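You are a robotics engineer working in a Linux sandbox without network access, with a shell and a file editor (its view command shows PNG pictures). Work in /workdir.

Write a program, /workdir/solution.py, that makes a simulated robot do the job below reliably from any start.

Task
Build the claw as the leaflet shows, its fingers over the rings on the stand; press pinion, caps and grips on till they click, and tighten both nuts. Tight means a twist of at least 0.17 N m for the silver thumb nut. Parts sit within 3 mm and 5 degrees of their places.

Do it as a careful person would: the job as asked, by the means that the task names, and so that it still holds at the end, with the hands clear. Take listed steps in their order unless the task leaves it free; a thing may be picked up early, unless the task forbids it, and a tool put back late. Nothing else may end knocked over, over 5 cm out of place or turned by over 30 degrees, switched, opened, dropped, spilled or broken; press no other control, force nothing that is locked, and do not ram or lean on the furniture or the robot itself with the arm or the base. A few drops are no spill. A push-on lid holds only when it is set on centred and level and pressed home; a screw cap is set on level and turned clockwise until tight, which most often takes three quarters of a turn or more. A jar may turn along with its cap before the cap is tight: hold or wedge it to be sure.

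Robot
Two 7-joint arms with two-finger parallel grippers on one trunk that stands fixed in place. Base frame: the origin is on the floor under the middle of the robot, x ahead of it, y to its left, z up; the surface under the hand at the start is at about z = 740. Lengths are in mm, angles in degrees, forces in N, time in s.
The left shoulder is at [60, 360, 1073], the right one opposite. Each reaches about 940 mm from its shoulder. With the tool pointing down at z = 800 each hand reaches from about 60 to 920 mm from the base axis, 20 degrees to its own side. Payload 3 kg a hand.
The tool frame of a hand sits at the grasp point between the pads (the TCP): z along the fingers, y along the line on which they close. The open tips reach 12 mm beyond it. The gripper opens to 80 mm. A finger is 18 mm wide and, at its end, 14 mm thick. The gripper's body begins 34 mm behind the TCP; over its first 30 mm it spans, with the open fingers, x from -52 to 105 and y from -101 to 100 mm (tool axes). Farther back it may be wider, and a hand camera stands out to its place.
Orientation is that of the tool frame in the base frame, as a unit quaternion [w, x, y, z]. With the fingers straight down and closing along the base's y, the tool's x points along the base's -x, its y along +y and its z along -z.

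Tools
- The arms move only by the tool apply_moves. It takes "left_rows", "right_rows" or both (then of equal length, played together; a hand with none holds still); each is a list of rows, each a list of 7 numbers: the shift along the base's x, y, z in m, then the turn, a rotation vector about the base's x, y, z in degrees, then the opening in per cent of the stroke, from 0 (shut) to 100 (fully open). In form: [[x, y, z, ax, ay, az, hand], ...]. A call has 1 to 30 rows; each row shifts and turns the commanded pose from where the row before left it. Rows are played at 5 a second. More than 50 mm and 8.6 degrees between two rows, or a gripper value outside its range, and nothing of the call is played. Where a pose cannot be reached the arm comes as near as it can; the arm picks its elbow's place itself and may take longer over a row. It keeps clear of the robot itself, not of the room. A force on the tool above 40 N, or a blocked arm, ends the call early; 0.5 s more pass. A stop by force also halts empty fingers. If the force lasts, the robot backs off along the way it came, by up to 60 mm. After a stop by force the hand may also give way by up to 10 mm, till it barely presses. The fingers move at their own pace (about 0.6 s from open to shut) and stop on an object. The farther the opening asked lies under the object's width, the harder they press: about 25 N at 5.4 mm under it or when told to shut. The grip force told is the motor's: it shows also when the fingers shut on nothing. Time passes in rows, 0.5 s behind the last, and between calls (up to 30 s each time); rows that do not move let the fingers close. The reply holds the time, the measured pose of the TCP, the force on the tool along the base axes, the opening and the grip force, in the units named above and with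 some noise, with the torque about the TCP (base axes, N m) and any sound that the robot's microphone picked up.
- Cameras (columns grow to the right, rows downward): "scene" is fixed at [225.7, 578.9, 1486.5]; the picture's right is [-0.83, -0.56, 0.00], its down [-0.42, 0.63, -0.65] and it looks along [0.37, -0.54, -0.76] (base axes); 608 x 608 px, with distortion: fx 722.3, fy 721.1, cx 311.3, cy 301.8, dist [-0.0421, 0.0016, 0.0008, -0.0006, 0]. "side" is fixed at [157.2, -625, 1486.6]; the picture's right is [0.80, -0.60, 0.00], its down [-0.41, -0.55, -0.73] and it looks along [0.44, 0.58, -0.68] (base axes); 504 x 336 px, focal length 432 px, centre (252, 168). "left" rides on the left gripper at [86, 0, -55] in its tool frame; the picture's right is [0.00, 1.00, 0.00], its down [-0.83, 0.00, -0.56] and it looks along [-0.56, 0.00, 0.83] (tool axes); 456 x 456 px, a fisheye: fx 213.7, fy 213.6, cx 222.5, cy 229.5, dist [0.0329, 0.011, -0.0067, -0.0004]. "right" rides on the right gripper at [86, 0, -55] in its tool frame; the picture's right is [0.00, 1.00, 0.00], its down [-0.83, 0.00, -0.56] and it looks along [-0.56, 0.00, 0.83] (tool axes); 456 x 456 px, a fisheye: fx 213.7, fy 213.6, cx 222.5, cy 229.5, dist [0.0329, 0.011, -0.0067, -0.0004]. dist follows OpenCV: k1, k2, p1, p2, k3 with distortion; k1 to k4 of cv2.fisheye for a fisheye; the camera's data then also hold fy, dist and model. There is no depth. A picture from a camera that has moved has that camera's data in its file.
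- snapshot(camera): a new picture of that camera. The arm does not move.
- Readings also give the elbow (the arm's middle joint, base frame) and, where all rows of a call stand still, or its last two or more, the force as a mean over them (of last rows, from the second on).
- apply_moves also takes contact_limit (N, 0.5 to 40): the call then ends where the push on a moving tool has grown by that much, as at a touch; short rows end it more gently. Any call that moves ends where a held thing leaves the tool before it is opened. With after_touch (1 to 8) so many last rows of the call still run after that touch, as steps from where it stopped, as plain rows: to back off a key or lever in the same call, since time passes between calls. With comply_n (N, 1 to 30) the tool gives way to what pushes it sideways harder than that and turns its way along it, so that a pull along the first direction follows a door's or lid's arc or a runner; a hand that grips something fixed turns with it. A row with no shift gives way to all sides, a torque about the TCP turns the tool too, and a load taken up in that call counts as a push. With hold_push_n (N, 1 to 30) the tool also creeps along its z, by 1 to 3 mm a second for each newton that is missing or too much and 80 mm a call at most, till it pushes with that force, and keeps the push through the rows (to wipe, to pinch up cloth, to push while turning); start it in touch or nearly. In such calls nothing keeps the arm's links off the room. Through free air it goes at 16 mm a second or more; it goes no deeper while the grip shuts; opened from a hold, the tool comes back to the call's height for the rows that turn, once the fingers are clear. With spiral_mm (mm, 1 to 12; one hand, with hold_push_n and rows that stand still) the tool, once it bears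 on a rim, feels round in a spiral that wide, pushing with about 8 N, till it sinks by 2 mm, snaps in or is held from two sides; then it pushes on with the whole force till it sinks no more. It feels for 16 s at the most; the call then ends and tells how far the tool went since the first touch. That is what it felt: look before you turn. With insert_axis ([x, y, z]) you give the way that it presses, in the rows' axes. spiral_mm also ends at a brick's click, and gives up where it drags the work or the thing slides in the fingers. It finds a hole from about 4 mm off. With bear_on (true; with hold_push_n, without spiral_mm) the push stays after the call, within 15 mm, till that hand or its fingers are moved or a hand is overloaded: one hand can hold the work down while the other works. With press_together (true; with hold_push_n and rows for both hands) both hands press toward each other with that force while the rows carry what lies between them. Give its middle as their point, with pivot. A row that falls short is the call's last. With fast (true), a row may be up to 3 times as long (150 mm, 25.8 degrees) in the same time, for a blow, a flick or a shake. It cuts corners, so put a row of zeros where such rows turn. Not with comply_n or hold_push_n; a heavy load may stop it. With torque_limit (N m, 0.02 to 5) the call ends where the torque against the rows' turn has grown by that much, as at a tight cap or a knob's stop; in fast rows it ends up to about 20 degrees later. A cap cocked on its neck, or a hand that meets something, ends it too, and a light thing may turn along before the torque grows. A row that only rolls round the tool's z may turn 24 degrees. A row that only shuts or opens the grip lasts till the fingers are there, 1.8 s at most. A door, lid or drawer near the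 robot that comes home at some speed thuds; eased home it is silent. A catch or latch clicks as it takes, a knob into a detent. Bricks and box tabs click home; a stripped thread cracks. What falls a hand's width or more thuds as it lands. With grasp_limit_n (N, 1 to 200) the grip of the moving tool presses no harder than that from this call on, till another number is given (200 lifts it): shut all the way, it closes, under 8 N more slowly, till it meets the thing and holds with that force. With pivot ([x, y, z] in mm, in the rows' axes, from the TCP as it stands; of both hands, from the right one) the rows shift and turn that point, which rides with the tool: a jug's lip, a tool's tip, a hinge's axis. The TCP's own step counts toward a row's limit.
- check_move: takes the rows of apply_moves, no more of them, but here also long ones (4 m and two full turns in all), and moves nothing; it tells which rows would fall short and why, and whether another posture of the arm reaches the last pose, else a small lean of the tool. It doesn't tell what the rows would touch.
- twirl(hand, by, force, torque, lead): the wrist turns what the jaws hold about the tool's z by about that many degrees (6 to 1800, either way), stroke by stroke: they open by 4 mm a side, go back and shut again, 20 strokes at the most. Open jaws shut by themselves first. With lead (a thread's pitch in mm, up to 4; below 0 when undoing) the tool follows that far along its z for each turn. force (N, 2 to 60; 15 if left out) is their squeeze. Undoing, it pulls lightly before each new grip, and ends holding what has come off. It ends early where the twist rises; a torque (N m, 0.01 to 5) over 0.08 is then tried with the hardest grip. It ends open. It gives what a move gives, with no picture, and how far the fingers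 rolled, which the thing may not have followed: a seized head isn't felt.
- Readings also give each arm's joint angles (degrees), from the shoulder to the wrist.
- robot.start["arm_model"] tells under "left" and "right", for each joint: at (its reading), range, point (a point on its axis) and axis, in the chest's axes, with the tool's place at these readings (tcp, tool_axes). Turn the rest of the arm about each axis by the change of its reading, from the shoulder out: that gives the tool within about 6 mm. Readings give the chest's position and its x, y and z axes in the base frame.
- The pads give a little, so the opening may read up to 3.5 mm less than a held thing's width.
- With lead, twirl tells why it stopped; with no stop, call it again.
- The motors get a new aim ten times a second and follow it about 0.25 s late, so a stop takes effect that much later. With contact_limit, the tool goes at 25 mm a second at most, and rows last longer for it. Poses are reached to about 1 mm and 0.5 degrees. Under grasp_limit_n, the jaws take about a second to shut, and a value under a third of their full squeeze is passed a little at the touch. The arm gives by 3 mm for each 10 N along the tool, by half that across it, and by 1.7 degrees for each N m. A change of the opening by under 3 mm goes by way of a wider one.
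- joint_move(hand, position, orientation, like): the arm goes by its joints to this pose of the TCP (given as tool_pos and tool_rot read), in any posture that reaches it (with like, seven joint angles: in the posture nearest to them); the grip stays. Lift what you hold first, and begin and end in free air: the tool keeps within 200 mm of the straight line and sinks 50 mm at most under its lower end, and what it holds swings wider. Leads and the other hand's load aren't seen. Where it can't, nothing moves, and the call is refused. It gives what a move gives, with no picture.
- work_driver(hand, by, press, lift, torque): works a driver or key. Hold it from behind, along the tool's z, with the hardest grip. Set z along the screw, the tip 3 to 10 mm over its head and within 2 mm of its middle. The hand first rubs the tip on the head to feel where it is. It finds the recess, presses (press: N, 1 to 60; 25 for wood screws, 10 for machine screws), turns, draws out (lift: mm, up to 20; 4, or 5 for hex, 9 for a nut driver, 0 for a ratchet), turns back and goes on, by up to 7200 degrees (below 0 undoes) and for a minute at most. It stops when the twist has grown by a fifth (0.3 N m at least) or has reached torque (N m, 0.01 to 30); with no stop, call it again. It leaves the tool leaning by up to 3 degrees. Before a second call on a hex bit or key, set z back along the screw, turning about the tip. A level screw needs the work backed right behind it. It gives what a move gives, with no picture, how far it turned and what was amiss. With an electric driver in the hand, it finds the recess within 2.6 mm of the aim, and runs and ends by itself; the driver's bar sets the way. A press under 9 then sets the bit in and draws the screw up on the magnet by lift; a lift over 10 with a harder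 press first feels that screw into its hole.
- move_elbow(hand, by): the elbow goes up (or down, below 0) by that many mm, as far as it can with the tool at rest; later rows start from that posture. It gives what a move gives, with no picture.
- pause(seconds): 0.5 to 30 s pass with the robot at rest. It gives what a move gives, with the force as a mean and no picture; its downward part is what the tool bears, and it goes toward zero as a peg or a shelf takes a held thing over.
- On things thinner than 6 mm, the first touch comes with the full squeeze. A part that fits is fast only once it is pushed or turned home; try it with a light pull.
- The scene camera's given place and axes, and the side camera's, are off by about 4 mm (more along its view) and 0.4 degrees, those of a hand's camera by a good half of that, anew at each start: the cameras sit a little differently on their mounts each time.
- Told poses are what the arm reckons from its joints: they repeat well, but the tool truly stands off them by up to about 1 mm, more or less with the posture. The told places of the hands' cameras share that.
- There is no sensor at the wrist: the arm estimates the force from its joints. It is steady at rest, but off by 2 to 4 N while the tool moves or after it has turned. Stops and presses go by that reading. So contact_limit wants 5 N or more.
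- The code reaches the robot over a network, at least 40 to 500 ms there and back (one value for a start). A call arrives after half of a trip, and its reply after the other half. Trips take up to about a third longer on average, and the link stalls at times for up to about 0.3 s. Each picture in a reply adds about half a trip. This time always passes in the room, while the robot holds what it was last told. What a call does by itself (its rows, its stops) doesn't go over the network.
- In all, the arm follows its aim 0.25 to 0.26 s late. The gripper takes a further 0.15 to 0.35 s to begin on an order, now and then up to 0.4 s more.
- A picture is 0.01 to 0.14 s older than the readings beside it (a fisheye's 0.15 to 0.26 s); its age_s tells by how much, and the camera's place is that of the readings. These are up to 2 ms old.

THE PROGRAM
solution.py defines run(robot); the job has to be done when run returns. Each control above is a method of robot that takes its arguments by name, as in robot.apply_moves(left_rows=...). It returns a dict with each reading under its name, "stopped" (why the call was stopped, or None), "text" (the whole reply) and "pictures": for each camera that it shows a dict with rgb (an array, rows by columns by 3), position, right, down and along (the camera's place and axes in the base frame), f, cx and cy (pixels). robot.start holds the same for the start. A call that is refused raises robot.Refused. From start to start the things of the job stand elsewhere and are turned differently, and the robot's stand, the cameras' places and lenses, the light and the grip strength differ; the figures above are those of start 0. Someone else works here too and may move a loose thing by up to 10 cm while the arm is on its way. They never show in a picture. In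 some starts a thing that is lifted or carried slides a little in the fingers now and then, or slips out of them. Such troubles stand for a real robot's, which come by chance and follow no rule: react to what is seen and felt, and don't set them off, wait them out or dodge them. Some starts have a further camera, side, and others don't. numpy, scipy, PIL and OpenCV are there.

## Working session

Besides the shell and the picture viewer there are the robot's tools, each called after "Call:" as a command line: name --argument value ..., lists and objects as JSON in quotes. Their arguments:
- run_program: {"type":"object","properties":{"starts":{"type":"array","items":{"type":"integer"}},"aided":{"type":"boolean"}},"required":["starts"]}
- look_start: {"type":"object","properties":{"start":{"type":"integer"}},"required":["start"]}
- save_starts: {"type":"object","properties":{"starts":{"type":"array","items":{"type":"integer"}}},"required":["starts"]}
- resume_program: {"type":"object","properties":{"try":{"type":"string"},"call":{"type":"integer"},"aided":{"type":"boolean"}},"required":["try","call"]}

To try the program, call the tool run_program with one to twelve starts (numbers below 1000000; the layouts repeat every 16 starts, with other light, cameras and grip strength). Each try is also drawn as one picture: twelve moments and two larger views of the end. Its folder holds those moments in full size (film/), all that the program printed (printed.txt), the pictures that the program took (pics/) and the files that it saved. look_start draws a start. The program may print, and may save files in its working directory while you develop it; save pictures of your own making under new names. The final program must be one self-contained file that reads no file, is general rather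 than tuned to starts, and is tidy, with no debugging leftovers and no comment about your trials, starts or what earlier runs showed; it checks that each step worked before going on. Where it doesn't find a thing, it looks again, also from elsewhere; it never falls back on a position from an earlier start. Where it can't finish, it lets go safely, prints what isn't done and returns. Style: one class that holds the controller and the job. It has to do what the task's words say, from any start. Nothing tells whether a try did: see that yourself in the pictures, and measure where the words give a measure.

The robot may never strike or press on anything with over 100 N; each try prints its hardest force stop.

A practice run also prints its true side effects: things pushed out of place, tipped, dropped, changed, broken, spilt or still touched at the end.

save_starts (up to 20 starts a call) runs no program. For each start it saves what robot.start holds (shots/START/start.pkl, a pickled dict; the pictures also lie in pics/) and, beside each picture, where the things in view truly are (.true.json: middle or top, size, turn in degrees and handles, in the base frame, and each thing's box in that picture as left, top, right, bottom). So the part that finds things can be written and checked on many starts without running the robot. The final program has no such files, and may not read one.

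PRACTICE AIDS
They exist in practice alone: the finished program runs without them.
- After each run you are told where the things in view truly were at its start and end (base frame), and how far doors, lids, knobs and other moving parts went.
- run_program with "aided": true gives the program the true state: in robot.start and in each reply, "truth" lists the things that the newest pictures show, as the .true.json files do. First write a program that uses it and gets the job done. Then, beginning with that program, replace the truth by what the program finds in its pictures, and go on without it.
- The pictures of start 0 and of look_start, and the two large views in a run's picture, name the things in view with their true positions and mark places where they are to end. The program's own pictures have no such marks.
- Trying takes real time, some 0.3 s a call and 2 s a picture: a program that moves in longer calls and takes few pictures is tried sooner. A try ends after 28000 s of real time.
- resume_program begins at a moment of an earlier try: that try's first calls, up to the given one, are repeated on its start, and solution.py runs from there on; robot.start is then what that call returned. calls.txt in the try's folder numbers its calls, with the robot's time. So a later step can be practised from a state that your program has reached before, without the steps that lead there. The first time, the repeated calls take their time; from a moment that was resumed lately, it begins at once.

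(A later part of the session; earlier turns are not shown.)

```bash
cd /workdir && cat src/e_robot.py
```

```text
# ---------------------------------------------------------------- the arms

HANDS = {'left': 1, 'right': -1}
DOWN = pose(pitch=180)
MOUNT = pose(85.6, 0, -54.7, pitch=-34.25) @ pose(yaw=90)


def pointing(x, y, z, yaw=0.0, tilt=0.0):
    """A tool pose: fingers down, the camera toward the robot at yaw 0, and lowered by the tilt."""
    return pose(x, y, z, yaw, -tilt) @ DOWN


def raised(tool, by):
    return pose(z=by) @ tool


def shoulder(hand):
    return np.array([60, 360 * HANDS[hand], 1073])


def coordinates(hand, tool):
    """A tool pose as position, lean (a level rotation vector) and yaw, the yaw unwound as the wrist's joint has it."""
    axis = tool[:3, 2]
    tip = np.r_[unit(np.array([axis[1], -axis[0]])) * np.degrees(np.arccos(np.clip(-axis[2], -1, 1))), 0]
    middle = mid_yaw(hand, tool)
    yaw = heading(twist(np.r_[0, 0, 0, -tip]) @ tool @ DOWN)
    return np.r_[tool[:3, 3], tip[:2], middle + wrap(yaw - middle)]


def from_coordinates(values):
    return twist(np.r_[values[:5], 0]) @ pose(yaw=values[5]) @ DOWN


def bearing(hand, tool):
    x, y, _ = apply(tool, (0, 0, -207)) - shoulder(hand)
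    return np.degrees(np.arctan2(y, x))


def mid_yaw(hand, tool):
    """The yaw at which the wrist is in the middle of its roll."""
    return bearing(hand, tool) - 45 * HANDS[hand]


def wrist_roll(hand, tool):
    return coordinates(hand, tool)[5] - mid_yaw(hand, tool)


def spare_reach(hand, tool):
    """How much farther the arm could stretch at this pose."""
    x, y, z = (shoulder(hand) - tool[:3, 3]) @ tool[:3, :3]
    return 719 - np.hypot(np.hypot(x, y) - 88, z + 207)


def block(x0, x1, y0, y1, z0, z1, step):
    """Points on the faces of a box."""
    ticks = [np.linspace(low, high, int(abs(high - low) / step) + 2) for low, high in ((x0, x1), (y0, y1), (z0, z1))]
    points = np.stack(np.meshgrid(*ticks, indexing='ij'), -1)
    skin = np.ones(points.shape[:3], bool)
    skin[1:-1, 1:-1, 1:-1] = False
    return points[skin]


JAW = np.vstack([block(-9, 9, 0, 14, -4.5, 12, 3)]
                + [block(-11, 11, out - 10, out, z - 2, z, 3.5) for z, out in ((-8, 17), (-13, 21), (-19, 26), (-27, 28))])
PALM = np.vstack([block(-30, 23, -106, 106, -64, -31, 6), block(-55, -27, -20, 20, -64, -39, 6),
                  block(20, 111, -20, 20, -80, -44, 6), block(-45, 45, -100, 100, -100, -70, 20)])
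WRIST = 60 * unit(block(-1, 1, -1, 1, -1, 0, 0.25))


def clearance(hand, tool, things, width=70, margin=10, spare=0.5):
    """The least distance from the table and from things of a hand whose jaws shut by the margin onto this width."""
    wrist = np.r_[88 * unit(apply(inverse(tool), shoulder(hand))[:2]), -207]
    palm = np.vstack([apply(tool, PALM), WRIST + apply(tool, wrist)])
    height = palm[:, 2].min() - TABLE + 1
    if height < 0:
        return height
    jaw = JAW * (1 + (spare - 0.5) / 9, 1, 1)
    jaw[:, 1] += width / 2 + np.interp(JAW[:, 1], (0, 14), (1.7, margin / 2 + spare))
    return min(height, gap(np.vstack([apply(tool, jaw), apply(tool, jaw * (1, -1, 1)), palm]), things))


def strain(hand, tool):
    """A cost that grows toward the end of the arm's reach and of the wrist's roll, and on the other arm's side."""
    stretch, across = spare_reach(hand, tool), -tool[1, 3] * HANDS[hand]
    if stretch < 2 or across > 220:
        return np.inf
    roll = abs(wrist_roll(hand, tool))
    if roll > 156:
        return np.inf
    return max(25 - stretch, 0) ** 2 / 50 + roll / 80 + max(roll - 124, 0) / 6 + max(across - 60, 0) / 30


def in_reach(hand, tool):
    """The pose drawn toward the shoulder as far as the arm needs it."""
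    return pose(*polar(min(spare_reach(hand, tool) - 15, 0), bearing(hand, tool))) @ tool


def grasps(kind, place, fitting):
    """The ways to take a part that lies at this place, for fitting it or just for moving it.

    Each is (cost, tool, width, aside); with aside, the tool stands that far off and one jaw sweeps the part in.
    """
    upright = lean(place) < 4
    floor = apply(place, SHAPES[kind].points)[:, 2].min()
    for spot in HOLDS[kind]:
        if fitting and (spot.cost is None or not upright):
            continue
        x, y, z = apply(place, (spot.x, spot.y, (spot.low + spot.high) / 2))
        if spot.yaw is not None:
            across = (place @ pose(yaw=spot.yaw))[:3, 1]
            yaws = np.degrees(np.arctan2(-across[0], across[1])) + np.array([0, 180] if abs(across[2]) < 0.5 else [])
        elif abs(place[2, 2]) > 0.85:
            yaws = heading(place) + np.arange(0, 360, 12 if fitting else 6)
        else:
            yaws = np.degrees(np.arctan2(place[1, 2], place[0, 2])) + np.array([0, 180])
        low = place[2, 3] + spot.low if upright else max(floor + 1.3, z - 6)
        top = place[2, 3] + spot.high if upright else z + 4
        off_centre = np.hypot(*(SHAPES[kind].centre[:2] - (spot.x, spot.y)))
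        own = spot.cost if fitting else off_centre / 6 + 15 * (spot.width < 8)
        tilts = [0] if fitting and kind == 'nut' else range(-50, 51, 5)
        stances = list(product([0] if fitting else (0, -6, 6, -12, 12), (0, 2.2, 3.5, 6), [0]))
        if not fitting and off_centre < 9:
            stances += product([0], [1.2], np.array([-1, -0.5, 0.5, 1]) * (70 - spot.width) / 2)
        for tilt, (roll, up, aside) in product(tilts, stances):
            slant = abs(np.sin(np.radians(roll)))
            lost = up + slant * (spot.width + 16)
            bite = top - low - lost
            corner = 12 * np.cos(np.radians(tilt)) + 9 * abs(np.sin(np.radians(tilt))) + slant * (spot.width / 2 + 17)
            cost = own + abs(tilt) / 4 + tilt / 10 + tilt ** 2 / 100 + 12 * lost / max(bite, 1) + abs(aside)
            for back, yaw in enumerate(yaws if bite > (4 if fitting else 2.3) else ()):
                tool = pose(x, y, low + up + corner, yaw, -tilt, roll) @ pose(y=aside - roll / 5.7) @ DOWN
                crooked = 30 * abs(tool[:3, 1] @ place[:3, 2])
                yield cost + crooked + 4 * (fitting and back and PERIODS[kind] == 360), tool, spot.width, aside


# Ways for the jaws to stand round a part, the tightest last: cost, margin, room to spare and the clearance due.
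TAKING = [(0, 10, 2.5, 0.9), (1, 6, 2.5, 0.9), (5, 3.6, 2.5, 0.9), (8, 6, 0.5, 0.9), (12, 3.6, 0.5, 0.9)]
LEAVING = [(0, 10, 0.5, 0.9), (2, 6, 0.5, 0.9), (6, 3.6, 0.5, 0.9)]
BRUSHING = [(2, 2.4, 0.5, -1.5)]


def room(hand, tool, width, things, choices):
    """The cost and the opening with which the jaws are clear of things round a part of this width."""
    def clear(choice):
        return clearance(hand, tool, things, width, *choice[1:3]) > choice[3]

    if not clear(choices[-1]):
        return np.inf, None
    cost, margin, _, _ = next(filter(clear, choices))
    return cost, width + margin


def alike(tool, other):
    """Whether two tool poses put the jaws in much the same place."""
    return np.linalg.norm(apply(tool - other, (0, 0, 10))) < 6 and abs(tool[:3, 1] @ other[:3, 1]) > 0.9


def slides(part, shift, things):
    """Whether a part can be pushed along by this shift without meeting any of the things."""
    points = apply(raised(part.place, 1.5), SHAPES[part.kind].points)
    return gap(np.vstack([points + share * shift for share in np.linspace(0, 1, 12)]), things) > 1


def plan_carry(part, goals, around, there, focus, misses):
    """The cheapest way to take a part from among the things around it and, with goals, to set it at one of them."""
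    best = SimpleNamespace(cost=np.inf)
    ways = sorted(grasps(part.kind, part.place, bool(goals)), key=lambda item: item[0])
    for (own, tool, width, aside), hand in product(ways, HANDS):
        if own >= best.cost:
            break
        cost = own + strain(hand, tool) + 15 * sum(alike(tool, miss) for miss in misses)
        if cost >= best.cost:
            continue
        grasp = inverse(part.place) @ tool
        affordable = [choice for choice in TAKING if cost + choice[0] < best.cost]
        extra, opening = room(hand, tool, width + 2 * abs(aside), around + solids([part]), affordable)
        if not opening or aside and not slides(part, 2 * aside * tool[:3, 1], around):
            continue
        plan = dict(part=part, hand=hand, grasp=grasp, width=width, aside=aside, opening=opening)
        if not goals:
            askew = min(lean(pointing(0, 0, 0, 0, tilt) @ inverse(grasp)) for tilt in range(-45, 26, 5))
            best = min(best, SimpleNamespace(**plan, cost=cost + extra + askew), key=lambda item: item.cost)
        for turn, goal in goals.items():
            end = goal @ grasp
            total = cost + extra + strain(hand, end) + np.linalg.norm((end @ MOUNT)[:2, 3] - focus[:2]) / 60
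            if total < best.cost:
                more, release = room(hand, end, width, there, LEAVING + BRUSHING * (part.kind == 'servo'))
                if total + more < best.cost:
                    best = SimpleNamespace(**plan, cost=total + more, turn=turn, release=release)
    return best


def plan_rest(hand, kind, held, opening, spot, yaw):
    """The tool pose that lays a held part on the table at this spot, as upright as it can and at about this yaw."""
    points = apply(held, SHAPES[kind].points)
    hull = np.vstack([points, JAW + (0, opening / 2, 1), PALM])
    found = []
    for turn, tilt in product(range(0, 360, 15), np.arange(-50, 51, 2.5)):
        tool = pointing(0, 0, 0, turn, tilt)
        x, y, _ = spot - apply(tool @ held, SHAPES[kind].centre)
        tool = pose(x, y, TABLE - apply(tool, hull)[:, 2].min()) @ tool
        fall = apply(tool, points)[:, 2].min() - TABLE
        askew = abs(wrap(heading(tool @ held) - yaw, max(PERIODS[kind], 1)))
        found.append((lean(tool @ held) + 2 * fall + askew / 20 + strain(hand, tool), tool))
    return min(found, key=lambda item: item[0])[1]


def plan_reach(place, yaws, things, width):
    """The hand and the tool pose that most easily bring the fingertips to this place, at one of these yaws."""
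    found = []
    for hand, yaw, tilt in product(HANDS, yaws, range(-36, 37, 9)):
        tool = raised(place @ pointing(0, 0, 0, yaw, tilt) @ pose(z=-12), abs(tilt) / 6)
        cramped = max(-clearance(hand, tool, things, width), 0)
        found.append((abs(tilt) / 3 + strain(hand, tool) + 10 * cramped, hand, tool))
    return min(found, key=lambda item: item[0])[1:]
```

```bash
cd /workdir && sed -n 1,360p src/f_job.py
```

```text
# ---------------------------------------------------------------- the job

TRANSIT = DECK + 75
DRAW = 40
# The wrist's turn in one stroke, how far a nut sinks for each degree, and the twist in N m to which it is tightened.
STROKE, LEAD, TIGHT = 240, 0.8 / 360, 0.3
# The share of a thing's outline that has to show for it to count as seen.
SEEN = 0.28
# Where the left hand stops to look at the table, with the right one 480 mm beside it.
SWEEPS = [[(505, 360), (645, 360), (780, 360), (780, 120), (645, 120), (505, 120)],
          [(x, y) for y, row in ((120, 1), (300, -1), (480, 1)) for x in (430, 575, 720)[::row]]]


class Setback(Exception):
    """A step did not go as planned."""


class ClawBuilder:
    """Drives the two arms and builds the claw with them."""

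    def __init__(self, robot):
        self.robot = robot
        self.readings = dict(robot.start)
        self.mount = dict.fromkeys(HANDS, MOUNT)
        self.offset = dict.fromkeys(HANDS, np.zeros(3))
        self.opening = {hand: self.width(hand) for hand in HANDS}
        self.push = dict.fromkeys(HANDS, 0.0)
        self.wood = {}
        self.stand = self.leaflet = self.carry = None
        self.trays, self.loose, self.built, self.misses, self.doubts = [], [], [], [], []
        self.clicked = self.drawn = self.done = False

    # ------------------------------------------------------------ readings and moves

    def call(self, control, **arguments):
        try:
            reply = getattr(self.robot, control)(**arguments)
        except self.robot.Refused as refusal:
            raise Setback(f'{control} was refused: {refusal}') from refusal
        self.readings.update(reply)
        self.clicked |= 'snap' in str(reply.get('heard'))
        return reply

    def tool(self, hand):
        matrix = pose(*self.readings[hand + '_tool_pos'] + self.offset[hand])
        matrix[:3, :3] = Rotation.from_quat(np.roll(self.readings[hand + '_tool_rot'], -1)).as_matrix()
        return matrix

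    def width(self, hand):
        return self.readings[hand + '_gripper_width']

    def row(self, hand, shift=(0, 0, 0), turn=(0, 0, 0)):
        return np.r_[np.divide(shift, 1000), turn, np.clip(self.opening[hand] / 0.8, 0, 100)].tolist()

    def rows(self, hand, here, goal, step=45.0):
        """Rows that lead the tool from one pose to another, and one that lets it come to rest."""
        start, end, rows = coordinates(hand, here), coordinates(hand, goal), []
        count = int(max(np.linalg.norm((end - start)[:3]) / step, np.linalg.norm((end - start)[3:]) / 8)) + 1
        for values in np.linspace(start, end, count + 1)[1:]:
            there = from_coordinates(values)
            turn = untwist(there @ inverse(here))[3:]
            parts = int(np.linalg.norm(turn) / 8.55) + 1
            rows += [self.row(hand, (there - here)[:3, 3] / parts, turn / parts)] * parts
            here = there
        return rows + [self.row(hand)]

    def play(self, rows, **options):
        """Plays each hand's rows together; returns whether a limit that was asked for ended them."""
        count = max(map(len, rows.values()))
        rows = {hand + '_rows': own + [self.row(hand)] * (count - len(own)) for hand, own in rows.items()}
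        for first in range(0, count, 30):
            batch = {name: own[first:first + 30] for name, own in rows.items()}
            stopped = self.call('apply_moves', **batch, **options)['stopped']
            if stopped and 'asked' not in stopped:
                raise Setback(stopped)
            if stopped:
                return True
        return False

    def move(self, hand, *goals, step=45.0, rest=2, **options):
        """Leads the tool through the goals, taking back the push that the last move has left."""
        starts, self.push[hand] = (raised(self.tool(hand), -self.push[hand]),) + goals, 0.0
        rows = [row for here, goal in zip(starts, goals) for row in self.rows(hand, here, goal, step)]
        return self.play({hand: rows + [self.row(hand)] * rest}, **options)

    def sink(self, hand, goal, step=2.5):
        """Lowers the tool to the goal, or till it bears on something; returns how far it stays above the goal."""
        while True:
            before = self.tool(hand)[2, 3]
            stopped = self.move(hand, goal, step=step, rest=1, contact_limit=14)
            above = self.tool(hand)[2, 3] - goal[2, 3]
            if not stopped or above < 1 or before - self.tool(hand)[2, 3] < 1:
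                self.push[hand] = above if above > 0.7 and not stopped else 0.0
                return above
            goal = raised(self.tool(hand), -above)

    def steer(self, hand, goal, height, share=0.6):
        """A pose at this height over the goal. It mends just a share of the tool's miss, as short moves overshoot."""
        return pose(*(raised(goal, height) - self.tool(hand))[:3, 3] * (share, share, 1)) @ self.tool(hand)

    def roll(self, hand, by, shift=(0, 0, 0), step=23.0, **options):
        """Turns the upright tool about its own axis, clockwise below 0."""
        count = int(abs(by) / step) + 1
        rows = [self.row(hand, np.divide(shift, count), (0, 0, by / count))] * count
        return self.play({hand: rows + [self.row(hand)] * 2}, **options)

    def jaws(self, hand, opening, squeeze=200):
        self.opening[hand] = opening
        self.play({hand: [self.row(hand)] * 2}, grasp_limit_n=squeeze)

    def let_go(self, hand, opening=0.0):
        """Eases the push, opens the jaws and lifts them clear."""
        self.carry = None
        if self.push[hand] > 1.3:
            self.move(hand, raised(self.tool(hand), -0.5), rest=0)
        self.jaws(hand, max(opening, self.width(hand) + 3.3))
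        self.move(hand, raised(self.tool(hand), 12), raised(self.tool(hand), 45), step=12)

    def travel(self, hand, goal):
        """Goes over all things on the table to the goal, once the other hand has made room."""
        self.park(*HANDS.keys() - {hand})
        self.raise_elbow(hand)
        self.move(hand, *self.way(hand, goal))
        if np.abs(untwist(inverse(goal) @ self.tool(hand))).max() > 4:
            raise Setback(f'the {hand} hand fell short of its goal')

    def way(self, hand, goal):
        """Poses that lead up, across and down to the goal, clear of the leaflet."""
        up, over = (raised(tool, max(TRANSIT - tool[2, 3], 0)) for tool in (self.tool(hand), goal))
        between = map(from_coordinates, np.linspace(coordinates(hand, up), coordinates(hand, over), 16))
        if not self.leaflet or min(clearance(hand, raised(tool, -20), [self.leaflet]) for tool in between) > 5:
            return [up, over, goal]
        back = [pose(min(self.leaflet[1][0, 3] - 110 - tool[0, 3], 0)) @ tool for tool in (up, over)]
        return [up, *back, over, goal]

    def park(self, hand):
        goal = pointing(480, 400 * HANDS[hand], 1000)
        if distance(goal, self.tool(hand)) > 60:
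            self.raise_elbow(hand)
            self.move(hand, *self.way(hand, goal)[:-1], rest=0)

    def raise_elbow(self, hand):
        """Lifts an elbow that has begun to sink to the side, where the forearm would sweep the room."""
        if abs(self.readings[hand + '_joint angles'][2]) > 25:
            with suppress(Setback):
                self.call('move_elbow', hand=hand, by=300)

    def unwind(self, hand):
        """Gives an arm whose shoulder has wound itself up its first posture back."""
        if abs(self.readings[hand + '_joint angles'][2]) > 80:
            self.travel(hand, pointing(600, 130 * HANDS[hand], 1000))
            note('unwind', self.readings[hand + '_joint angles'])
            self.call('joint_move', hand=hand, position=list(self.readings[hand + '_tool_pos']),
                      orientation=list(self.readings[hand + '_tool_rot']),
                      like=list(self.robot.start[hand + '_joint angles']))
            note('unwound', self.readings[hand + '_joint angles'])

    # ------------------------------------------------------------ looking over the table

    def look(self, hand):
        lens = self.call('snapshot', camera=hand)['pictures'][hand]
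        rgb, tool = lens['rgb'].astype(np.float32), self.tool(hand)
        return SimpleNamespace(rgb=rgb, grain=grain(rgb, 0.02), lens=lens, hand=hand, tool=tool,
                               camera=tool @ self.mount[hand], width=self.width(hand), wood=self.wood.get(hand))

    def sweep(self, stops):
        """Pictures of the whole table from both hands."""
        views = []
        for hand in HANDS:
            self.park(hand)
            if not self.carry:
                self.opening[hand] = 80
        for x, y in stops:
            goals = {'left': pointing(x, y, TABLE + 195), 'right': pointing(x, y - 480, TABLE + 195)}
            self.play({hand: self.rows(hand, self.tool(hand), goals[hand]) + [self.row(hand)] * 2 for hand in HANDS})
            views += [self.look(hand) for hand in HANDS]
        return views

    def overlooks(self, hand):
        """Close pictures of the stand from three sides, each taken when it is asked for."""
        for yaw in (0, -80, -160):
            self.opening[hand] = 80
            self.travel(hand, in_reach(hand, self.stand @ pointing(70 + 0.42 * yaw, 0, 76, yaw * HANDS[hand])))
            yield self.look(hand)

    def calibrate(self, hand, views):
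        """Finds the camera's mount from the jaws and from the stand seen from three sides; corrects the views."""
        close, mount = list(self.overlooks(hand)), self.mount[hand]
        for _ in range(2):
            mount, stand = tune_mount(close, fit_mount(views + close, mount), self.stand)
        if hand == 'left':
            self.stand = raised(stand, DECK - stand[2, 3])
        shift = (self.stand - stand)[:3, 3]
        self.mount[hand], self.offset[hand] = mount, self.offset[hand] + shift
        note('mount', hand, untwist(inverse(MOUNT) @ mount), 'offset', shift)
        for view in views:
            view.tool = pose(*shift) @ view.tool
            view.camera = view.tool @ mount

    def survey(self):
        """Calibrates both cameras and finds everything on the table."""
        views = []
        for stops in SWEEPS:
            views += self.sweep(stops)
            whiten(views)
            own = {hand: [view for view in views if view.hand == hand] for hand in HANDS}
            for hand in HANDS:
                self.mount[hand], self.wood[hand] = fit_mount(own[hand], MOUNT), own[hand][0].wood
            for view in views:
                view.camera = view.tool @ self.mount[view.hand]
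            self.stand, share = find_stand(views, find_trays(views))
            if share > SEEN:
                break
        else:
            raise Setback('the stand is not to be seen')
        for hand in HANDS:
            self.calibrate(hand, own[hand])
        self.trays = find_trays(views)
        self.leaflet = SHAPES['easel'], find_leaflet(views, self.stand) @ pose(roll=90)
        keep('setup', (self.mount, self.offset, self.wood, self.stand, [place for _, place in self.trays], self.leaflet[1]))
        self.take_stock(views, upright=True)

    def work(self, but=None):
        """The stand and the parts on it."""
        return [(SHAPES['stand'], self.stand)] + solids([part for part in self.built if part is not but], self.stand)

    def relief(self, parts=()):
        relief = relief_of(self.trays + self.work() + solids(parts))
        paint(relief, apply(self.leaflet[1] @ pose(roll=-90), level(box(0, 400, -215, 215), 0)), TABLE + 250)
        return relief

    def missing(self):
        return Counter(kind for kind, _ in LEAFLET[len(self.built):]) - Counter(part.kind for part in self.loose)

    def take_stock(self, views, floor=TABLE, upright=False):
        """Adds to the known loose parts the missing ones that these views show."""
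        found = find_parts(views, self.relief(), self.missing(), floor, upright)
        note('stock', dict(self.missing()) if self.loose else '', floor)
        for part in found:
            part.score *= 0.5 ** sum(other.kind == part.kind and distance(other.place, part.place) < 6
                                     for other in self.doubts)
        for part in sorted(found, key=lambda part: -part.score * len(SHAPES[part.kind].points) ** 0.25):
            apart = gap(apply(part.place, inside_of(part.kind)), solids(self.loose) + self.work()[1:]) > 0
            if apart and part.score > 0.15 and part.kind in self.missing():
                self.loose.append(part)
                note('  found', part.kind, part.place[:3, 3].round(), part.share, part.score, 'lean', lean(part.place)) if not upright or part.score < 0.3 or lean(part.place) > 1 else 0

    def look_round(self, hand, point):
        """Looks for missing parts near a point."""
        self.opening[hand], views = 80, []
        for x, y in ((70, -35), (20, 35)):
            self.travel(hand, in_reach(hand, pointing(min(point[0] + x, 780), point[1] + y, TABLE + 180)))
            views.append(self.look(hand))
        self.take_stock(views)

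    def find(self, kind):
        """The loose parts of this kind; where none is known, it looks over the table again, and then on the stand."""
        def known():
            return [part for part in self.loose if part.kind == kind]

        for stops in SWEEPS:
            if not known():
                self.take_stock(self.sweep(stops))
        views = [] if known() else list(self.overlooks(self.nearer_hand()))
        for floor in (TABLE + 12, DECK - 1, DECK + 7, DECK + 14):
            if not known():
                self.take_stock(views, floor)
        if not known():
            self.doubts = []
            raise Setback(f'no {kind} is to be seen')
        return known()

    def nearer_hand(self):
        return 'left' if self.stand[1, 3] > 0 else 'right'

    # ------------------------------------------------------------ looking closely

    def see_loose(self, part, view, reach):
        """Finds the exact place of a loose part; one that has gone is forgotten and looked for round about."""
        seen = fit_part([view], self.relief(), part.kind, part.rest, reach)
        note('  loose', untwist(inverse(part.place) @ seen.place), seen.share, seen.score)
        keep('loose', (part.kind, seen.place, seen.share))
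        if seen.share < SEEN:
            self.loose = [other for other in self.loose if other is not part]
            self.doubts.append(part)
            self.look_round(view.hand, part.place[:3, 3])
            raise Setback(f'the {part.kind} is not where it was seen')
        before, part.place, part.rest = part.place, seen.place, seen.rest
        if distance(before, part.place) > 3.5 or lean(inverse(before) @ part.place) > 9:
            raise Setback(f'the {part.kind} lies otherwise than it seemed')

    def see_held(self, view):
        """Finds where the carried part sits in the jaws, between which it may have slid and tipped."""
        kind, held = self.carry.part.kind, self.carry.held
        seen, share = fit_held(view, kind, held)
        note('  held', untwist(seen @ inverse(held)), share, 'w', view.width)
        keep('held', (kind, view.tool @ held, view.tool @ seen, share))
        if share < 0.7 * SEEN or abs(view.width + 1 - self.carry.width) > 2.5:
            raise Setback(f'the {kind} has shifted in the jaws')
        return seen

    def see_stand(self, view, others=()):
        """Finds the exact place of the stand; if it has been moved far, it is looked for on the whole table."""
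        shape, others = SHAPES['stand'], self.work()[1:] + list(others)
        for shifts, yaws, due in (([0], [0], 1.3 * SEEN), ((-9, 0, 9), range(-6, 7), SEEN)):
            places = [self.stand @ pose(x, y, 0, yaw) for x, y, yaw in product(shifts, shifts, yaws)]
            starts = self.stand, search([view], shape, places, lattice(4.5, 0.5), others)[0][1]
            fits = [refine([view], shape, start, (2, 2, 0.3, 0, 0, 1), others, raised(start, DECK - start[2, 3]))
                    for start in starts]
            place, share = max(fits, key=lambda fit: fit[1])
            note('  stand', untwist(inverse(self.stand) @ place)[[0, 1, 5]], 'z', place[2, 3] - DECK, share)
            if share > due:
                self.stand = place
                keep('stand', place)
                return
        place, share = find_stand(self.sweep(SWEEPS[0]), self.trays)
        if share > SEEN:
            self.stand = place
        raise Setback('the stand is not where it was')

    def see_built(self, view, part, others=()):
        """Finds how a part on the stand lies within its play; returns whether it was seen."""
        (shift, rise, turn), shape = PLAY[part.kind], SHAPES[part.kind]
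        others = self.work(part)[1:] + list(others)
        for reach, due in ((5, SEEN), (30, 1.5 * SEEN))[:1 if self.carry else 2]:
            places = [self.stand @ place for place in leeway(part, reach)]
            start = search([view], shape, places, lattice(2 * shift, 0.5), others)[0][1]
            prior = min(places, key=lambda place: np.linalg.norm(untwist(inverse(place) @ start)))
            seen, share = refine([view], shape, start, (shift, shift, rise, 0, 0, turn), others, prior)
            note('  built', part.kind, untwist(inverse(self.stand @ part.seat) @ seen)[[0, 1, 2, 5]], share)
            keep('built', (part.kind, seen, share))
            if share > due:
                part.place = inverse(self.stand) @ seen
                return True
        return False

    # ------------------------------------------------------------ carrying

    def plan(self, part, seat=None):
        """The best way to carry a part to its seat or, without one, just to take it."""
        period = PERIODS[part.kind] or 15
        goals = {} if seat is None else {turn: self.stand @ seat @ pose(yaw=turn) for turn in range(0, 360, period)}
        there = [self.leaflet] + self.work()
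        near = [other for other in self.loose if other is not part and distance(other.place, part.place) < 260]
        around = there + self.trays + solids(near)
        return plan_carry(part, goals, around, there, apply(self.stand, (60, 0, 0)), self.misses)

    def pick(self, plan):
        """Looks at the part from two heights, takes it and lifts it."""
        if plan.cost == np.inf or plan.part.moves > 8:
            raise Setback('the jaws find no good hold on the part')
        hand, part = plan.hand, plan.part
        note('pick', part.kind, hand, 'cost', plan.cost, 'at', part.place[:3, 3].round(), 'grasp', plan.grasp[:3, 3].round(1), 'tool', coordinates(hand, part.place @ plan.grasp)[3:].round(), 'open', plan.opening - plan.width, getattr(plan, 'release', 0) - plan.width)
        self.unwind(hand)
        self.opening[hand] = plan.opening
        self.misses.append(part.place @ plan.grasp)
        self.travel(hand, raised(part.place @ plan.grasp, 65))
        self.misses.pop()
        self.see_loose(part, self.look(hand), 6)
        self.move(hand, raised(part.place @ plan.grasp, 22), step=20)
```

```bash
cd /workdir && sed -n 360,700p src/f_job.py
```

```text
        self.move(hand, raised(part.place @ plan.grasp, 22), step=20)
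        self.see_loose(part, self.look(hand), 2)
        goal = part.place @ plan.grasp
        self.misses.append(goal)
        if self.sink(hand, goal, 5) > 2:
            raise Setback(f'the jaws met something beside the {part.kind}')
        if plan.aside:
            self.jaws(hand, 0, squeeze=6)
        self.jaws(hand, 0)
        x, _, z = (inverse(self.tool(hand)) @ goal)[:3, 3]
        note('  shut', untwist(inverse(self.tool(hand)) @ goal), 'w', self.width(hand))
        if abs(self.width(hand) + 1 - plan.width) > 2.5:
            raise Setback(f'the jaws did not shut on the {part.kind}')
        self.misses.pop()
        self.loose = [other for other in self.loose if other is not part]
        self.carry, plan.held = plan, pose(x, plan.aside, z) @ inverse(plan.grasp)
        self.move(hand, raised(self.tool(hand), 25), step=10, rest=0)

    def free_spot(self, kind):
        """A spot of bare table within both hands' reach that has room for this part and the hand."""
        relief, side = self.relief(self.loose), HANDS[self.carry.hand]
        for tool in self.misses:
            relief[cells_of(tool[:3, 3])] = DECK
        radius = np.linalg.norm((SHAPES[kind].points - SHAPES[kind].centre)[:, :2], axis=1).max()
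        spots = level(np.mgrid[390:601:5, -150:301:5].reshape(2, -1).T * (1, side), TABLE)
        bare, low = (ndimage.distance_transform_edt(relief < TABLE + rise)[cells_of(spots)] for rise in (1, 30))
        away = np.linalg.norm(spots - (470, 20 * side, TABLE), axis=1)
        return spots[np.argmax(np.minimum(bare - radius, 35) + np.minimum(low - radius, 120) / 2 - away / 20)]

    def put_down(self):
        """Lays the carried part on a free spot, from where it can be taken anew."""
        hand, part, held, width = self.carry.hand, self.carry.part, self.carry.held, self.carry.width
        seat = next(seat for kind, seat in LEAFLET[len(self.built):] if kind == part.kind)
        goal = plan_rest(hand, part.kind, held, width, self.free_spot(part.kind), heading(self.stand @ seat))
        self.misses.append(goal)
        self.travel(hand, raised(goal, 40))
        above = self.sink(hand, goal, 5)
        note('put down', (goal @ held)[:3, 3].round(), 'lean', lean(goal @ held), 'above', above)
        if above > 7:
            raise Setback(f'the {part.kind} met something on its way down')
        self.misses.pop()
        part.place = part.rest = pose(*(goal @ held)[:2, 3], TABLE, heading(goal @ held))
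        part.moves += 1
        self.loose.append(part)
        self.let_go(hand, width + 10)

    def draw_near(self):
        """Draws the stand a little closer by its rear stud, between the trays; parts in its way are moved first."""
        foot = level(SHAPES['stand'].prisms[1].points, -44)
        goal = max((self.stand @ pose(*polar(-DRAW, angle)) for angle in (0, -10, 10, -20, 20)),
                   key=lambda place: min(gap(apply(place, foot), self.trays), 4))
        for part in list(self.loose):
            if gap(apply(part.place, SHAPES[part.kind].points), [(SHAPES['stand'], goal)]) < 9:
                self.pick(self.plan(part))
                self.put_down()
        hand = self.nearer_hand()
        grasp = pointing(STUDS[0], 0, 28.5 if self.built else 15, -90 * HANDS[hand])
        opening = self.opening[hand] = 32 if self.built else 16
        self.travel(hand, raised(self.stand @ grasp, 35))
        self.see_stand(self.look(hand))
        if self.sink(hand, self.stand @ grasp, 5) > 2:
            raise Setback('the jaws met something beside the stud')
        self.jaws(hand, 0)
        self.drawn = True
        self.move(hand, goal @ grasp, step=4)
        note('drawn', (goal - self.stand)[:3, 3], self.width(hand))
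        self.stand = goal
        self.let_go(hand, opening)
        self.see_stand(self.look(hand))

    # ------------------------------------------------------------ fitting

    def side(self, seat):
        """The parts on the same half of the claw as this seat, by their kind's last word."""
        return {part.kind.split()[-1]: part for part in self.built if side_of(part.seat) == side_of(seat)}

    def aim(self, kind, seat):
        """The seat as the play of the parts under and beside it has left it."""
        side = self.side(seat)
        moved = {name: part.place @ inverse(part.seat) for name, part in side.items()}
        if kind == 'arm' and self.built[-1].kind == 'arm':
            return seat @ pose(yaw=-swing(self.built[-1]) / 2)
        if kind == 'pinion':
            return pose(*apply(moved['servo'], seat[:3, 3]), heading(seat) - 1.8 * swing(side['arm']))
        if kind in ('cap', 'grip'):
            return moved['finger'] @ seat
        if kind in FINGERS:
            due = np.array([apply(side[name].seat, (50, 0, 0)) for name in BARS])
            pins = np.array([apply(side[name].place, (50, 0, 0)) for name in BARS])
            turn = np.degrees(np.cross(unit(due[1] - due[0]), unit(pins[1] - pins[0]))[2])
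            return pose(*pins.mean(0), turn) @ pose(*-due.mean(0)) @ seat
        return seat

    def sight(self, seat):
        """Looks at the carried part and its seat; returns the place that it is due in and its place in the tool."""
        carry = self.carry
        view, kind = self.look(carry.hand), carry.part.kind
        held = self.see_held(view)
        others = [(SHAPES[kind], view.tool @ held)]
        self.see_stand(view, others)
        for part in self.built:
            if part.kind in SUPPORTS.get(kind, ()) and (kind == 'arm' or side_of(part.seat) == side_of(seat)):
                self.see_built(view, part, others)
        place = self.stand @ self.aim(kind, seat) @ pose(yaw=carry.turn)
        if clearance(carry.hand, place @ inverse(held), [self.leaflet] + self.work(), carry.width, 1) < -2:
            raise Setback(f'the {kind} has slid too far in the jaws')
        return place, held

    def insert(self, seat):
        """Lowers the carried part onto its seat; where it bears on something instead, it is tried a little aside."""
        hand, kind = self.carry.hand, self.carry.part.kind
        entry, self.clicked = ENTRIES[kind] - RELEASES[kind], False
        self.travel(hand, raised(self.stand @ seat @ pose(yaw=self.carry.turn) @ inverse(self.carry.held), entry + 20))
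        for forth, across, yaw in FEELS:
            place, held = self.sight(seat)
            ahead, aside = unit((place @ inverse(held))[:3, :2].T * (1, 1, 0))
            home = pose(*forth * ahead + across * aside) @ place @ pose(yaw=yaw * TURNS.get(kind, 0)) @ inverse(held)
            self.move(hand, raised(home, entry + 7), step=5)
            self.move(hand, self.steer(hand, home, entry + 1.5), step=3, rest=1)
            note('  over2', untwist(inverse(place) @ self.tool(hand) @ held))
            above = self.sink(hand, self.steer(hand, home, max(entry - 4, 0)), 2)
            note('  entry', untwist(inverse(place) @ self.tool(hand) @ held), 'above', above)
            if above < 1.5:
                for depth in (2, 3.5, 5, 7) if kind in PRESSED else (2 if kind == 'nut' else 0.3,):
                    if not self.clicked:
                        above = self.sink(hand, self.steer(hand, home, -depth, 0)) - depth
                        note('  down ', untwist(inverse(place) @ self.tool(hand) @ held), self.clicked)
                if self.clicked or above < 2.5:
                    return
            self.move(hand, self.steer(hand, home, entry + 2, 0), raised(home, entry + 20), step=6)
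        raise Setback(f'the {kind} does not go onto its place')

    def add(self, kind, seat):
        """Takes a part of this kind and puts it on its seat. One that lies badly is laid down elsewhere first."""
        if kind in FINGERS:
            self.line_up()
        part = min(self.find(kind), key=lambda part: distance(self.stand @ seat, part.place))
        release = raised(seat, RELEASES[kind])
        plan = self.plan(part, release)
        while plan.cost > (1e3 if part.moves else 20):
            note('relocate', plan.cost)
            plan = self.plan(part)
            x, y, _ = (inverse(self.stand) @ part.place)[:3, 3]
            if plan.cost > 35 and not self.drawn and x > 100 and abs(y) < 160:
                self.draw_near()
                plan = self.plan(part)
            self.pick(plan)
            self.put_down()
            plan = self.plan(part, release)
        self.pick(plan)
        self.insert(release)
        part.seat, part.place, part.hand = seat, self.aim(kind, release if kind == 'nut' else seat), plan.hand
        part.checked, part.fast = self.clicked, self.clicked or kind not in PRESSED + ('nut',)
        self.built.append(part)
        self.carry = None
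        if kind == 'nut':
            turn = np.clip(wrist_roll(plan.hand, self.tool(plan.hand)) + 150, 0, 90)
            part.rise = RELEASES[kind] - LEAD * turn
            self.roll(plan.hand, -turn, step=8)
        self.let_go(plan.hand, plan.release)

    def check(self, part):
        """Makes sure that the part last put on is there; if it is not, it counts as missing again."""
        close = distance(self.tool(part.hand), self.stand @ part.seat) < 120
        for view in chain([self.look(part.hand)] if close else [], self.overlooks(part.hand)):
            self.see_stand(view)
            part.checked = self.see_built(view, part)
            if part.checked:
                return
        self.built.pop()
        raise Setback(f'the {part.kind} is not in its place')

    def press(self, part):
        """Pushes on a part with the shut jaws till it clicks."""
        top = raised(self.stand @ part.place, SHAPES[part.kind].prisms[-1].high)
        hand, tool = plan_reach(top, range(0, 360, 30), [self.leaflet] + self.work(), 0)
        self.opening[hand], self.clicked = 0, False
        self.travel(hand, raised(tool, 15))
        for depth in (2, 5, 8):
            if not self.clicked:
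                self.sink(hand, raised(tool, -depth))
        part.fast = part.checked = self.clicked
        part.hand = hand
        self.let_go(hand)
        if not part.fast:
            raise Setback(f'the {part.kind} does not click')

    def tighten(self, nut):
        """Runs a nut down with a light grip and tightens it with a hard one, four times over as the twist reads roughly."""
        hand, axis = nut.hand, self.stand @ nut.seat @ pointing(0, 0, 17.5)
        axis = pointing(*axis[:3, 3], mid_yaw(hand, axis) + STROKE / 2)
        self.opening[hand] = 30
        self.travel(hand, raised(axis, 25))
        nut.checked = False
        if self.sink(hand, self.steer(hand, axis, nut.rise), 5) > 2.5:
            raise Setback('the jaws met something beside the nut')
        while nut.rise > 0.25:
            self.jaws(hand, 0, squeeze=12)
            if abs(self.width(hand) - 24) > 3:
                raise Setback('the jaws did not shut on the nut')
            turn = min((nut.rise - 0.2) / LEAD, STROKE)
            self.roll(hand, -turn, (0, 0, -1.5 * LEAD * turn))
            nut.rise -= LEAD * turn
            note('  stroke', nut.rise, (inverse(self.stand) @ self.tool(hand))[:3, 3], self.width(hand))
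            self.jaws(hand, 30)
            shift = (self.steer(hand, axis, nut.rise, 0.4) - self.tool(hand))[:3, 3]
            self.roll(hand, STROKE / 2 - wrist_roll(hand, self.tool(hand)), shift)
        felt = []
        while felt.count(True) < 4 and felt.count(False) < 5:
            self.jaws(hand, 0)
            note('  yaw', coordinates(hand, self.tool(hand))[5], self.readings[hand + '_gripper_force'])
            felt.append(self.roll(hand, -40, step=1.5, torque_limit=TIGHT - 0.02 * felt.count(False)))
            note('  twist', felt, coordinates(hand, self.tool(hand))[5], (inverse(self.stand) @ self.tool(hand))[:3, 3])
            self.jaws(hand, 30)
        self.move(hand, raised(self.tool(hand), 45), step=12)
        self.check(nut)
        nut.rise = max((nut.place - nut.seat)[2, 3], 0)
        nut.fast = felt.count(True) == 4 and nut.rise < 1.2
        if not nut.fast:
            raise Setback('the nut is not tight')

    def straighten(self, part, due):
        """Swings a part of the claw to this angle, by shutting the jaws on it or its pin where that is due."""
        line, height = (0, 25) if part.kind == 'grip' else (35 * side_of(part.seat), 18)
        pivot = part.seat if part.kind in BARS else part.seat @ pose(yaw=line) @ pose(-50)
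        pin = raised(pivot @ pose(yaw=due) @ pose(50), height - pivot[2, 3])
        hand, tool = plan_reach(self.stand @ pin, (0, 180), [self.leaflet] + self.work(part), 18)
        end, beyond = inverse(self.stand) @ tool, swing(part) - np.clip(swing(part), due - 3.5, due + 3.5)
        start = pivot @ pose(yaw=beyond) @ inverse(pivot) @ end
        self.opening[hand] = 28
        self.travel(hand, raised(self.stand @ start, 30))
        self.see_stand(self.look(hand))
        self.move(hand, raised(self.stand @ start, 14), step=6)
        if self.sink(hand, self.steer(hand, self.stand @ start, 0), 4) > 2:
            raise Setback(f'the jaws met something beside the {part.kind}')
        self.jaws(hand, 0, squeeze=6)
        if beyond:
            self.move(hand, self.stand @ end, step=2)
        note('straighten', part.kind, swing(part), due, hand, untwist(inverse(self.stand @ end) @ self.tool(hand)), self.width(hand))
        self.let_go(hand, self.width(hand) + 8)

    def line_up(self):
        """Swings both halves of the claw back to their places; returns how far the worst part stays off."""
        sides = [self.side(pose(y=y)) for y in (1, -1)]
        parts = [side.get('cap') or side.get('finger') or side['arm'] for side in sides if 'arm' in side]
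        parts += [side['link'] for side in sides if 'link' in side and 'finger' not in side]
        parts += [side['grip'] for side in sides if 'grip' in side]
        for mends_left in range(5, -1, -1):
            unseen = parts
            for view in self.overlooks(self.nearer_hand()):
                self.see_stand(view)
                unseen = [part for part in unseen if not self.see_built(view, part)]
                if not unseen:
                    break
            else:
                raise Setback(f'the {unseen[0].kind} on the stand is not to be seen')
            dues = [(part, swing(self.side(part.seat)['arm']) if part.kind == 'link' else 0) for part in parts]
            note('line up', [(part.kind, round(float(astray(part, due)), 1)) for part, due in dues])
            off = [(part, due) for part, due in dues if astray(part, due) > (1.05 if part.kind == 'link' else 1.5)]
            if not off or not mends_left:
                return max((astray(part, due) for part, due in dues), default=0)
            self.straighten(*off[0])

    # ------------------------------------------------------------ the course of the job

    def recover(self):
        """Frees the hands after a setback, and looks for a part that one of them has lost."""
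        if self.carry:
            hand, kind = self.carry.hand, self.carry.part.kind
            self.jaws(hand, 0)
            if self.width(hand) > 2.5:
                self.put_down()
            else:
                self.let_go(hand)
                self.look_round(hand, self.tool(hand)[:3, 3])
            if kind in SUPPORTS:
                self.line_up()
        for hand in HANDS:
            if not self.opening[hand]:
                self.let_go(hand, self.width(hand) + 6)
            elif self.tool(hand)[2, 3] < DECK + 45:
                self.move(hand, raised(self.tool(hand), 45), step=12)

    def advance(self):
        """Does the next thing that the job needs."""
        last = self.built[-1] if self.built else None
        if not self.leaflet:
            self.survey()
        elif not (last or self.drawn) and spare_reach(self.nearer_hand(), self.stand @ pointing(STUDS[1], 0, 30)) < 15:
            self.draw_near()
        elif last and not last.checked:
            self.check(last)
        elif last and not last.fast:
            (self.tighten if last.kind == 'nut' else self.press)(last)
        elif len(self.built) < len(LEAFLET):
            note('=====', len(self.built), LEAFLET[len(self.built)][0])
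            self.add(*LEAFLET[len(self.built)])
        elif self.line_up() < 2.3:
            self.done = True
        else:
            raise Setback('the fingers do not stay over the rings')

    def build(self):
        """Works through the leaflet, trying each step again after a setback, and ends with both hands clear."""
        setbacks, upset = Counter(), None
        while not self.done and setbacks[len(self.built)] < 10:
            try:
                if upset:
                    self.recover()
                    upset = None
                self.advance()
            except Setback as setback:
                note('SETBACK', setback)
                setbacks[len(self.built)] += 1
                upset = setback
        if not self.done:
            undone = [part.kind for part in self.built if not part.fast] + [kind for kind, _ in LEAFLET[len(self.built):]]
            print(f'Stopped because {upset}. Not done: {", ".join(undone + ["fingers over the rings"])}.')
            with suppress(Setback):
                self.recover()
        for hand in HANDS:
            with suppress(Setback):
                self.park(hand)
        if self.done:
            print('The claw is built.')


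def run(robot):
    ClawBuilder(robot).build()
```

```bash
cd /workdir/dev && cat ed.py build.py x3.py lib.py t15.py dry.py; cat ev.sh lg.sh
```

```text
A,B,C,D,R,J=('/workdir/src/'+x+'.py' for x in('a_geometry','b_kit','c_vision','d_table','e_robot','f_job'))
def sub(f,a,b):
    s=open(f).read(); assert s.count(a)==1,(f,s.count(a),a); open(f,'w').write(s.replace(a,b))
def redef(f,name,text):
    """replace def name(...) block"""
    import re
    s=open(f).read(); m=re.search(r'^( *)def '+name+r'\(',s,re.M); assert m,name
    ind=len(m.group(1)); e=re.compile(r'\n+(?= {0,%d}\S)|\n*\Z'%ind).search(s,m.end())
    open(f,'w').write(s[:m.start()]+text.strip('\n')+s[e.start():])
import sys,glob
s=''.join(open(f).read() for f in sorted(glob.glob('/workdir/src/*.py')))
if sys.argv[1:]==['final']:
    import re
    s=''.join(l for l in s.splitlines(True) if not re.match(r'\s*(note|keep)\(',l))
else:
    for f in sys.argv[1:]: s+='\n'+open(f'/workdir/dev/{f}.py').read()
    s+=open('/workdir/dev/wrap.py').read()
open('/workdir/solution.py','w').write(s.rstrip()+'\n'); compile(s,'solution.py','exec'); print(len(s.splitlines()),'lines')
LIMIT = 1900
def run(robot):
    b = ClawBuilder(robot)
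    b.build()
    note('END', b.done)
    robot.snapshot(camera='scene')
    keep('final', [v.tool for v in b.overlooks(b.nearer_hand())])
import glob,pickle,json,sys,time,os
sys.path.insert(0,'/workdir/dev')
open('/workdir/dev/_all.py','w').write(''.join(open(_f).read() for _f in sorted(glob.glob('/workdir/src/*.py'))))
exec(compile(open('/workdir/dev/_all.py').read(),'/workdir/dev/_all.py','exec'))
from cam import grid,out,getlog
np.set_printoptions(suppress=True,linewidth=220,precision=2)
NOM=MOUNT
def note(*a): print(*[round(float(x), 2) if isinstance(x, (float, np.floating)) else x for x in a])
def keep(*a): pass
def toolof(rd,h):
    T=np.eye(4); T[:3,:3]=Rotation.from_quat(rd[h+'_tool_rot'],scalar_first=True).as_matrix(); T[:3,3]=rd[h+'_tool_pos']; return T
def mkview(l,mount=NOM):
    h=l['cam']; rd=l['read']; T=toolof(rd,h)
    rgb=l['pic']['rgb'].astype(np.float32)
    return SimpleNamespace(rgb=rgb,lens=l['pic'],tool=T,camera=T@mount,width=rd[h+'_gripper_width'],hand=h,grain=grain(rgb,0.02),tag=l['tag'])
def calls(n,st='*'):
    f=open(glob.glob(f'/workdir/runs/{n:03d}_start{st}/calls.pkl')[0],'rb'); R=[]
    while True:
        try: R.append(pickle.load(f))
        except Exception: return R
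def shots(C):
    rd={}; R={}
    for c in C:
        if c['name']=='keep': continue
        if c['name']=='snapshot':
            h=c['args']['camera']; R[c['n']]=dict(cam=h,read=dict(rd),pic=c['reply']['pictures'][h],tag=c['n'],truth=c['reply'].get('truth'))
        else: rd.update(c['reply'])
    return R
def show(view,items,size=300,pad=8,text='',others=(),gain=1.0,draw=True):
    """items: list of (shape,place); crop round the first"""
    S=[outline(view,s,p,others) for s,p in items]
    at=pixels(view,apply(items[0][1],items[0][0].points)); at=np.clip(at,0,456); lo,hi=at.min(0),at.max(0); c=(lo+hi)/2; w=max(hi-lo)+2*pad; k=size/w
    M=np.array([[-k,0,size/2+k*c[0]],[0,-k,size/2+k*c[1]]]); im=np.clip(cv2.warpAffine(view.rgb,M,(size,size),flags=cv2.INTER_CUBIC)*gain,0,255).astype(np.uint8)
    if draw:
      for s in S:
        for p in s.at@M[:,:2].T+M[:,2]: cv2.circle(im,tuple(np.round(p*16).astype(int)),12,(0,255,0),-1,cv2.LINE_AA,4)
    cv2.putText(im,text,(2,12),0,0.42,(255,0,255)); return im
TK={'blue servo':'servo','geared arm':'arm','straight link':'link','left claw finger':'left finger','right claw finger':'right finger','short brass spacer':'spacer','claw cover':'cover','red pinion':'pinion','push-on cap':'cap','rubber grip':'grip','silver thumb nut':'nut','claw body':'stand'}
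TC={'servo':(-5.5,0),'arm':(18.3,0),'link':(25,0),'left finger':(49.5,-13.45),'right finger':(49.5,13.45),'stand':(45,0)}
def truepose(t):
    k=TK[t['name']]; c=TC.get(k,(0,0)); return k,pose(*t['centre'][:2],t['foot_top_z'][0]+(48 if k=='stand' else 0),t['yaw']+90)@pose(-c[0],-c[1])
def truth(st): return [truepose(t) for t in json.load(open(f'/workdir/shots/{st%16}/pics/000_scene.true.json'))['things']]
def views_of(C):
    S=shots(C); M,O,W=[c['thing'] for c in C if c.get('tag')=='setup'][0][:3]
    def get(n):
        l=S[n]; v=mkview(l,M[l['cam']]); v.tool=pose(*O[v.hand])@v.tool; v.camera=v.tool@M[v.hand]; v.wood=W[v.hand]; v.truth=l['truth']; return v
    return get
def starts_of(n): return sorted(int(d.split('start')[1]) for d in glob.glob(f'/workdir/runs/{n:03d}_start*'))
def tiles(ims,k=4):
    ims=list(ims)
    while len(ims)%k: ims.append(ims[0]*0)
    out(np.vstack([np.hstack(ims[i:i+k]) for i in range(0,len(ims),k)]))
def frame(place,r=40): return (solid([prism(box(-r,r,-r,r),0,1,0.01,0,0)],step=400),place)
from lib import *
import lib, resource
def note(*a): pass
lib.note=note
def setup(run,st):
    C=calls(run,st); V=views_of(C); s=[c['thing'] for c in C if c.get('tag')=='setup'][0]
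    b=ClawBuilder.__new__(ClawBuilder); vs=[V(n) for n in list(shots(C))[:12]]
    b.stand=s[3]; b.trays=[(SHAPES[k],p) for k,p in zip(('blue tray','dark tray'),s[4])]; b.loose=[]; b.built=[]; b.doubts=[]; b.misses=[]; b.carry=None
    b.leaflet=SHAPES['easel'],s[5]
    return b,vs,C,V
if __name__=='__main__':
  run=int(sys.argv[1])
  for st in [int(a) for a in sys.argv[2:]] or starts_of(run):
    b,vs,C,V=setup(run,st); del C,V; t=time.time()
    b.take_stock(vs,upright=True); P=list(b.loose); t=time.time()-t
    b.missing=lambda: Counter(k for k,_ in LEAFLET*2)-Counter(p.kind for p in b.loose)
    b.take_stock(vs,upright=True)
    f=lambda p:f'{p.kind} {p.place[0,3]:.0f},{p.place[1,3]:.0f} {p.share:.2f}/{p.score:.2f}'
    print(st,len(P),f'{t:.0f}s low:',*[f(p) for p in P if p.score<.36],'| extra:',*[f(p) for p in b.loose[len(P):]],flush=True)
  print(resource.getrusage(0).ru_maxrss//1024,'MB')
from lib import *
import random
FF=pickle.load(open('ff.pkl','rb')); PP=pickle.load(open('pp.pkl','rb'))
C=calls(10,2); PIC=[c for c in C if c['name']=='snapshot'][-1]['reply']['pictures']; PIC=list(PIC.values())[0]
LOG=[]
def note(*a): LOG.append(a)
class Fake:
    class Refused(Exception): pass
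    def __init__(s): s.start=dict(C[0]['reply']); s.r=dict(s.start); s.t=0
    def apply_moves(s,**k):
        stop=None
        for h in HANDS:
            rows=k.get(h+'_rows',[]); assert len(rows)<=30; json.dumps(rows)
            for r in rows:
                assert np.linalg.norm(r[:3])<=.05 and (np.linalg.norm(r[3:6])<=8.6 or r[3]==r[4]==0 and abs(r[5])<=24)
                s.r[h+'_tool_pos']=list(np.add(s.r[h+'_tool_pos'],np.multiply(r[:3],1000)))
                s.r[h+'_tool_rot']=list((Rotation.from_rotvec(r[3:6],degrees=True)*Rotation.from_quat(s.r[h+'_tool_rot'],scalar_first=True)).as_quat(scalar_first=True))
                s.r[h+'_gripper_width']=r[6]*.8 if r[6] else s.w
            s.t+=len(rows)*.2
        s.t+=.7
        if 'torque_limit' in k: stop='as much as was asked'
        return dict(s.r,stopped=stop,heard='snap' if 'contact_limit' in k and s.snap() else None)
    def move_elbow(s,**k): return dict(s.r,stopped=None)
    def snapshot(s,camera): return dict(pictures={camera:PIC},stopped=None)
class B(ClawBuilder):
    def survey(b):
        F,Lf=FF[ST]; b.stand=F['stand'][0]; b.trays=[(SHAPES[k],F[k][0]) for k in F if k!='stand']; b.leaflet=SHAPES['easel'],Lf@pose(roll=90); b.loose=list(PP[ST])
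    def pick(b,p): b.robot.w=getattr(p,'width',0)-1; super().pick(p)
    def see_loose(b,*a): pass
    def see_held(b,v):
        if random.random()<.1: raise Setback('x')
        return b.carry.held
    def see_stand(b,*a): pass
    def see_built(b,v,p,o=()):
        if not hasattr(p,'once'): p.once=1; super().see_built(v,p,o)
        if p.kind in BARS+RIDERS: p.place=p.seat; p.place=random.choice(leeway(p,8)) if random.random()<.15 else p.seat
        if p.kind=='nut': p.place=raised(p.seat,4.5 if p.once==1 else 0); p.once+=1
        return True
ST=int(sys.argv[1]); f=Fake(); b=B(f); f.snap=lambda: (b.carry.part.kind if b.carry else 'cap') in PRESSED and random.random()<.3
b.build(); print(f.t,Counter(a[0] for a in LOG),[a for a in LOG if a[0]=='SETBACK'])
#!/bin/bash
# ev.sh RUN [starts]: notable events
r=$(printf %03d $1); shift
for s in ${@:-$(ls -d /workdir/runs/${r}_start* | sed 's/.*start//' | sort -n)}; do echo "== $s: $(grep -E "SETBACK|relocate|drawn|unwind|straighten|REFUSED|END" /workdir/runs/${r}_start$s/log.txt | sed -E 's/^\[([0-9]+) [0-9]+s\]/\1/; s/SETBACK (the )?/!/; s/ \[.*//; s/ (left|right)$//' | cut -c1-70 | tr '\n' ';')"; done
#!/bin/bash
# lg.sh run start from to [grep]
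awk -v a=$3 -v b=$4 '{n=substr($1,2)+0} n>=a&&n<=b' /workdir/runs/$(printf %03d $1)_start$2/log.txt | grep -E "${5:-.}" | sed -E 's/^\[([0-9]+) [0-9]+s\]/\1/; s/(\.[0-9])[0-9]([] ])/\1\2/g; s/-?0\. /0 /g; s/\[ +/[/g' | tr -s ' ' | cut -c1-150
```

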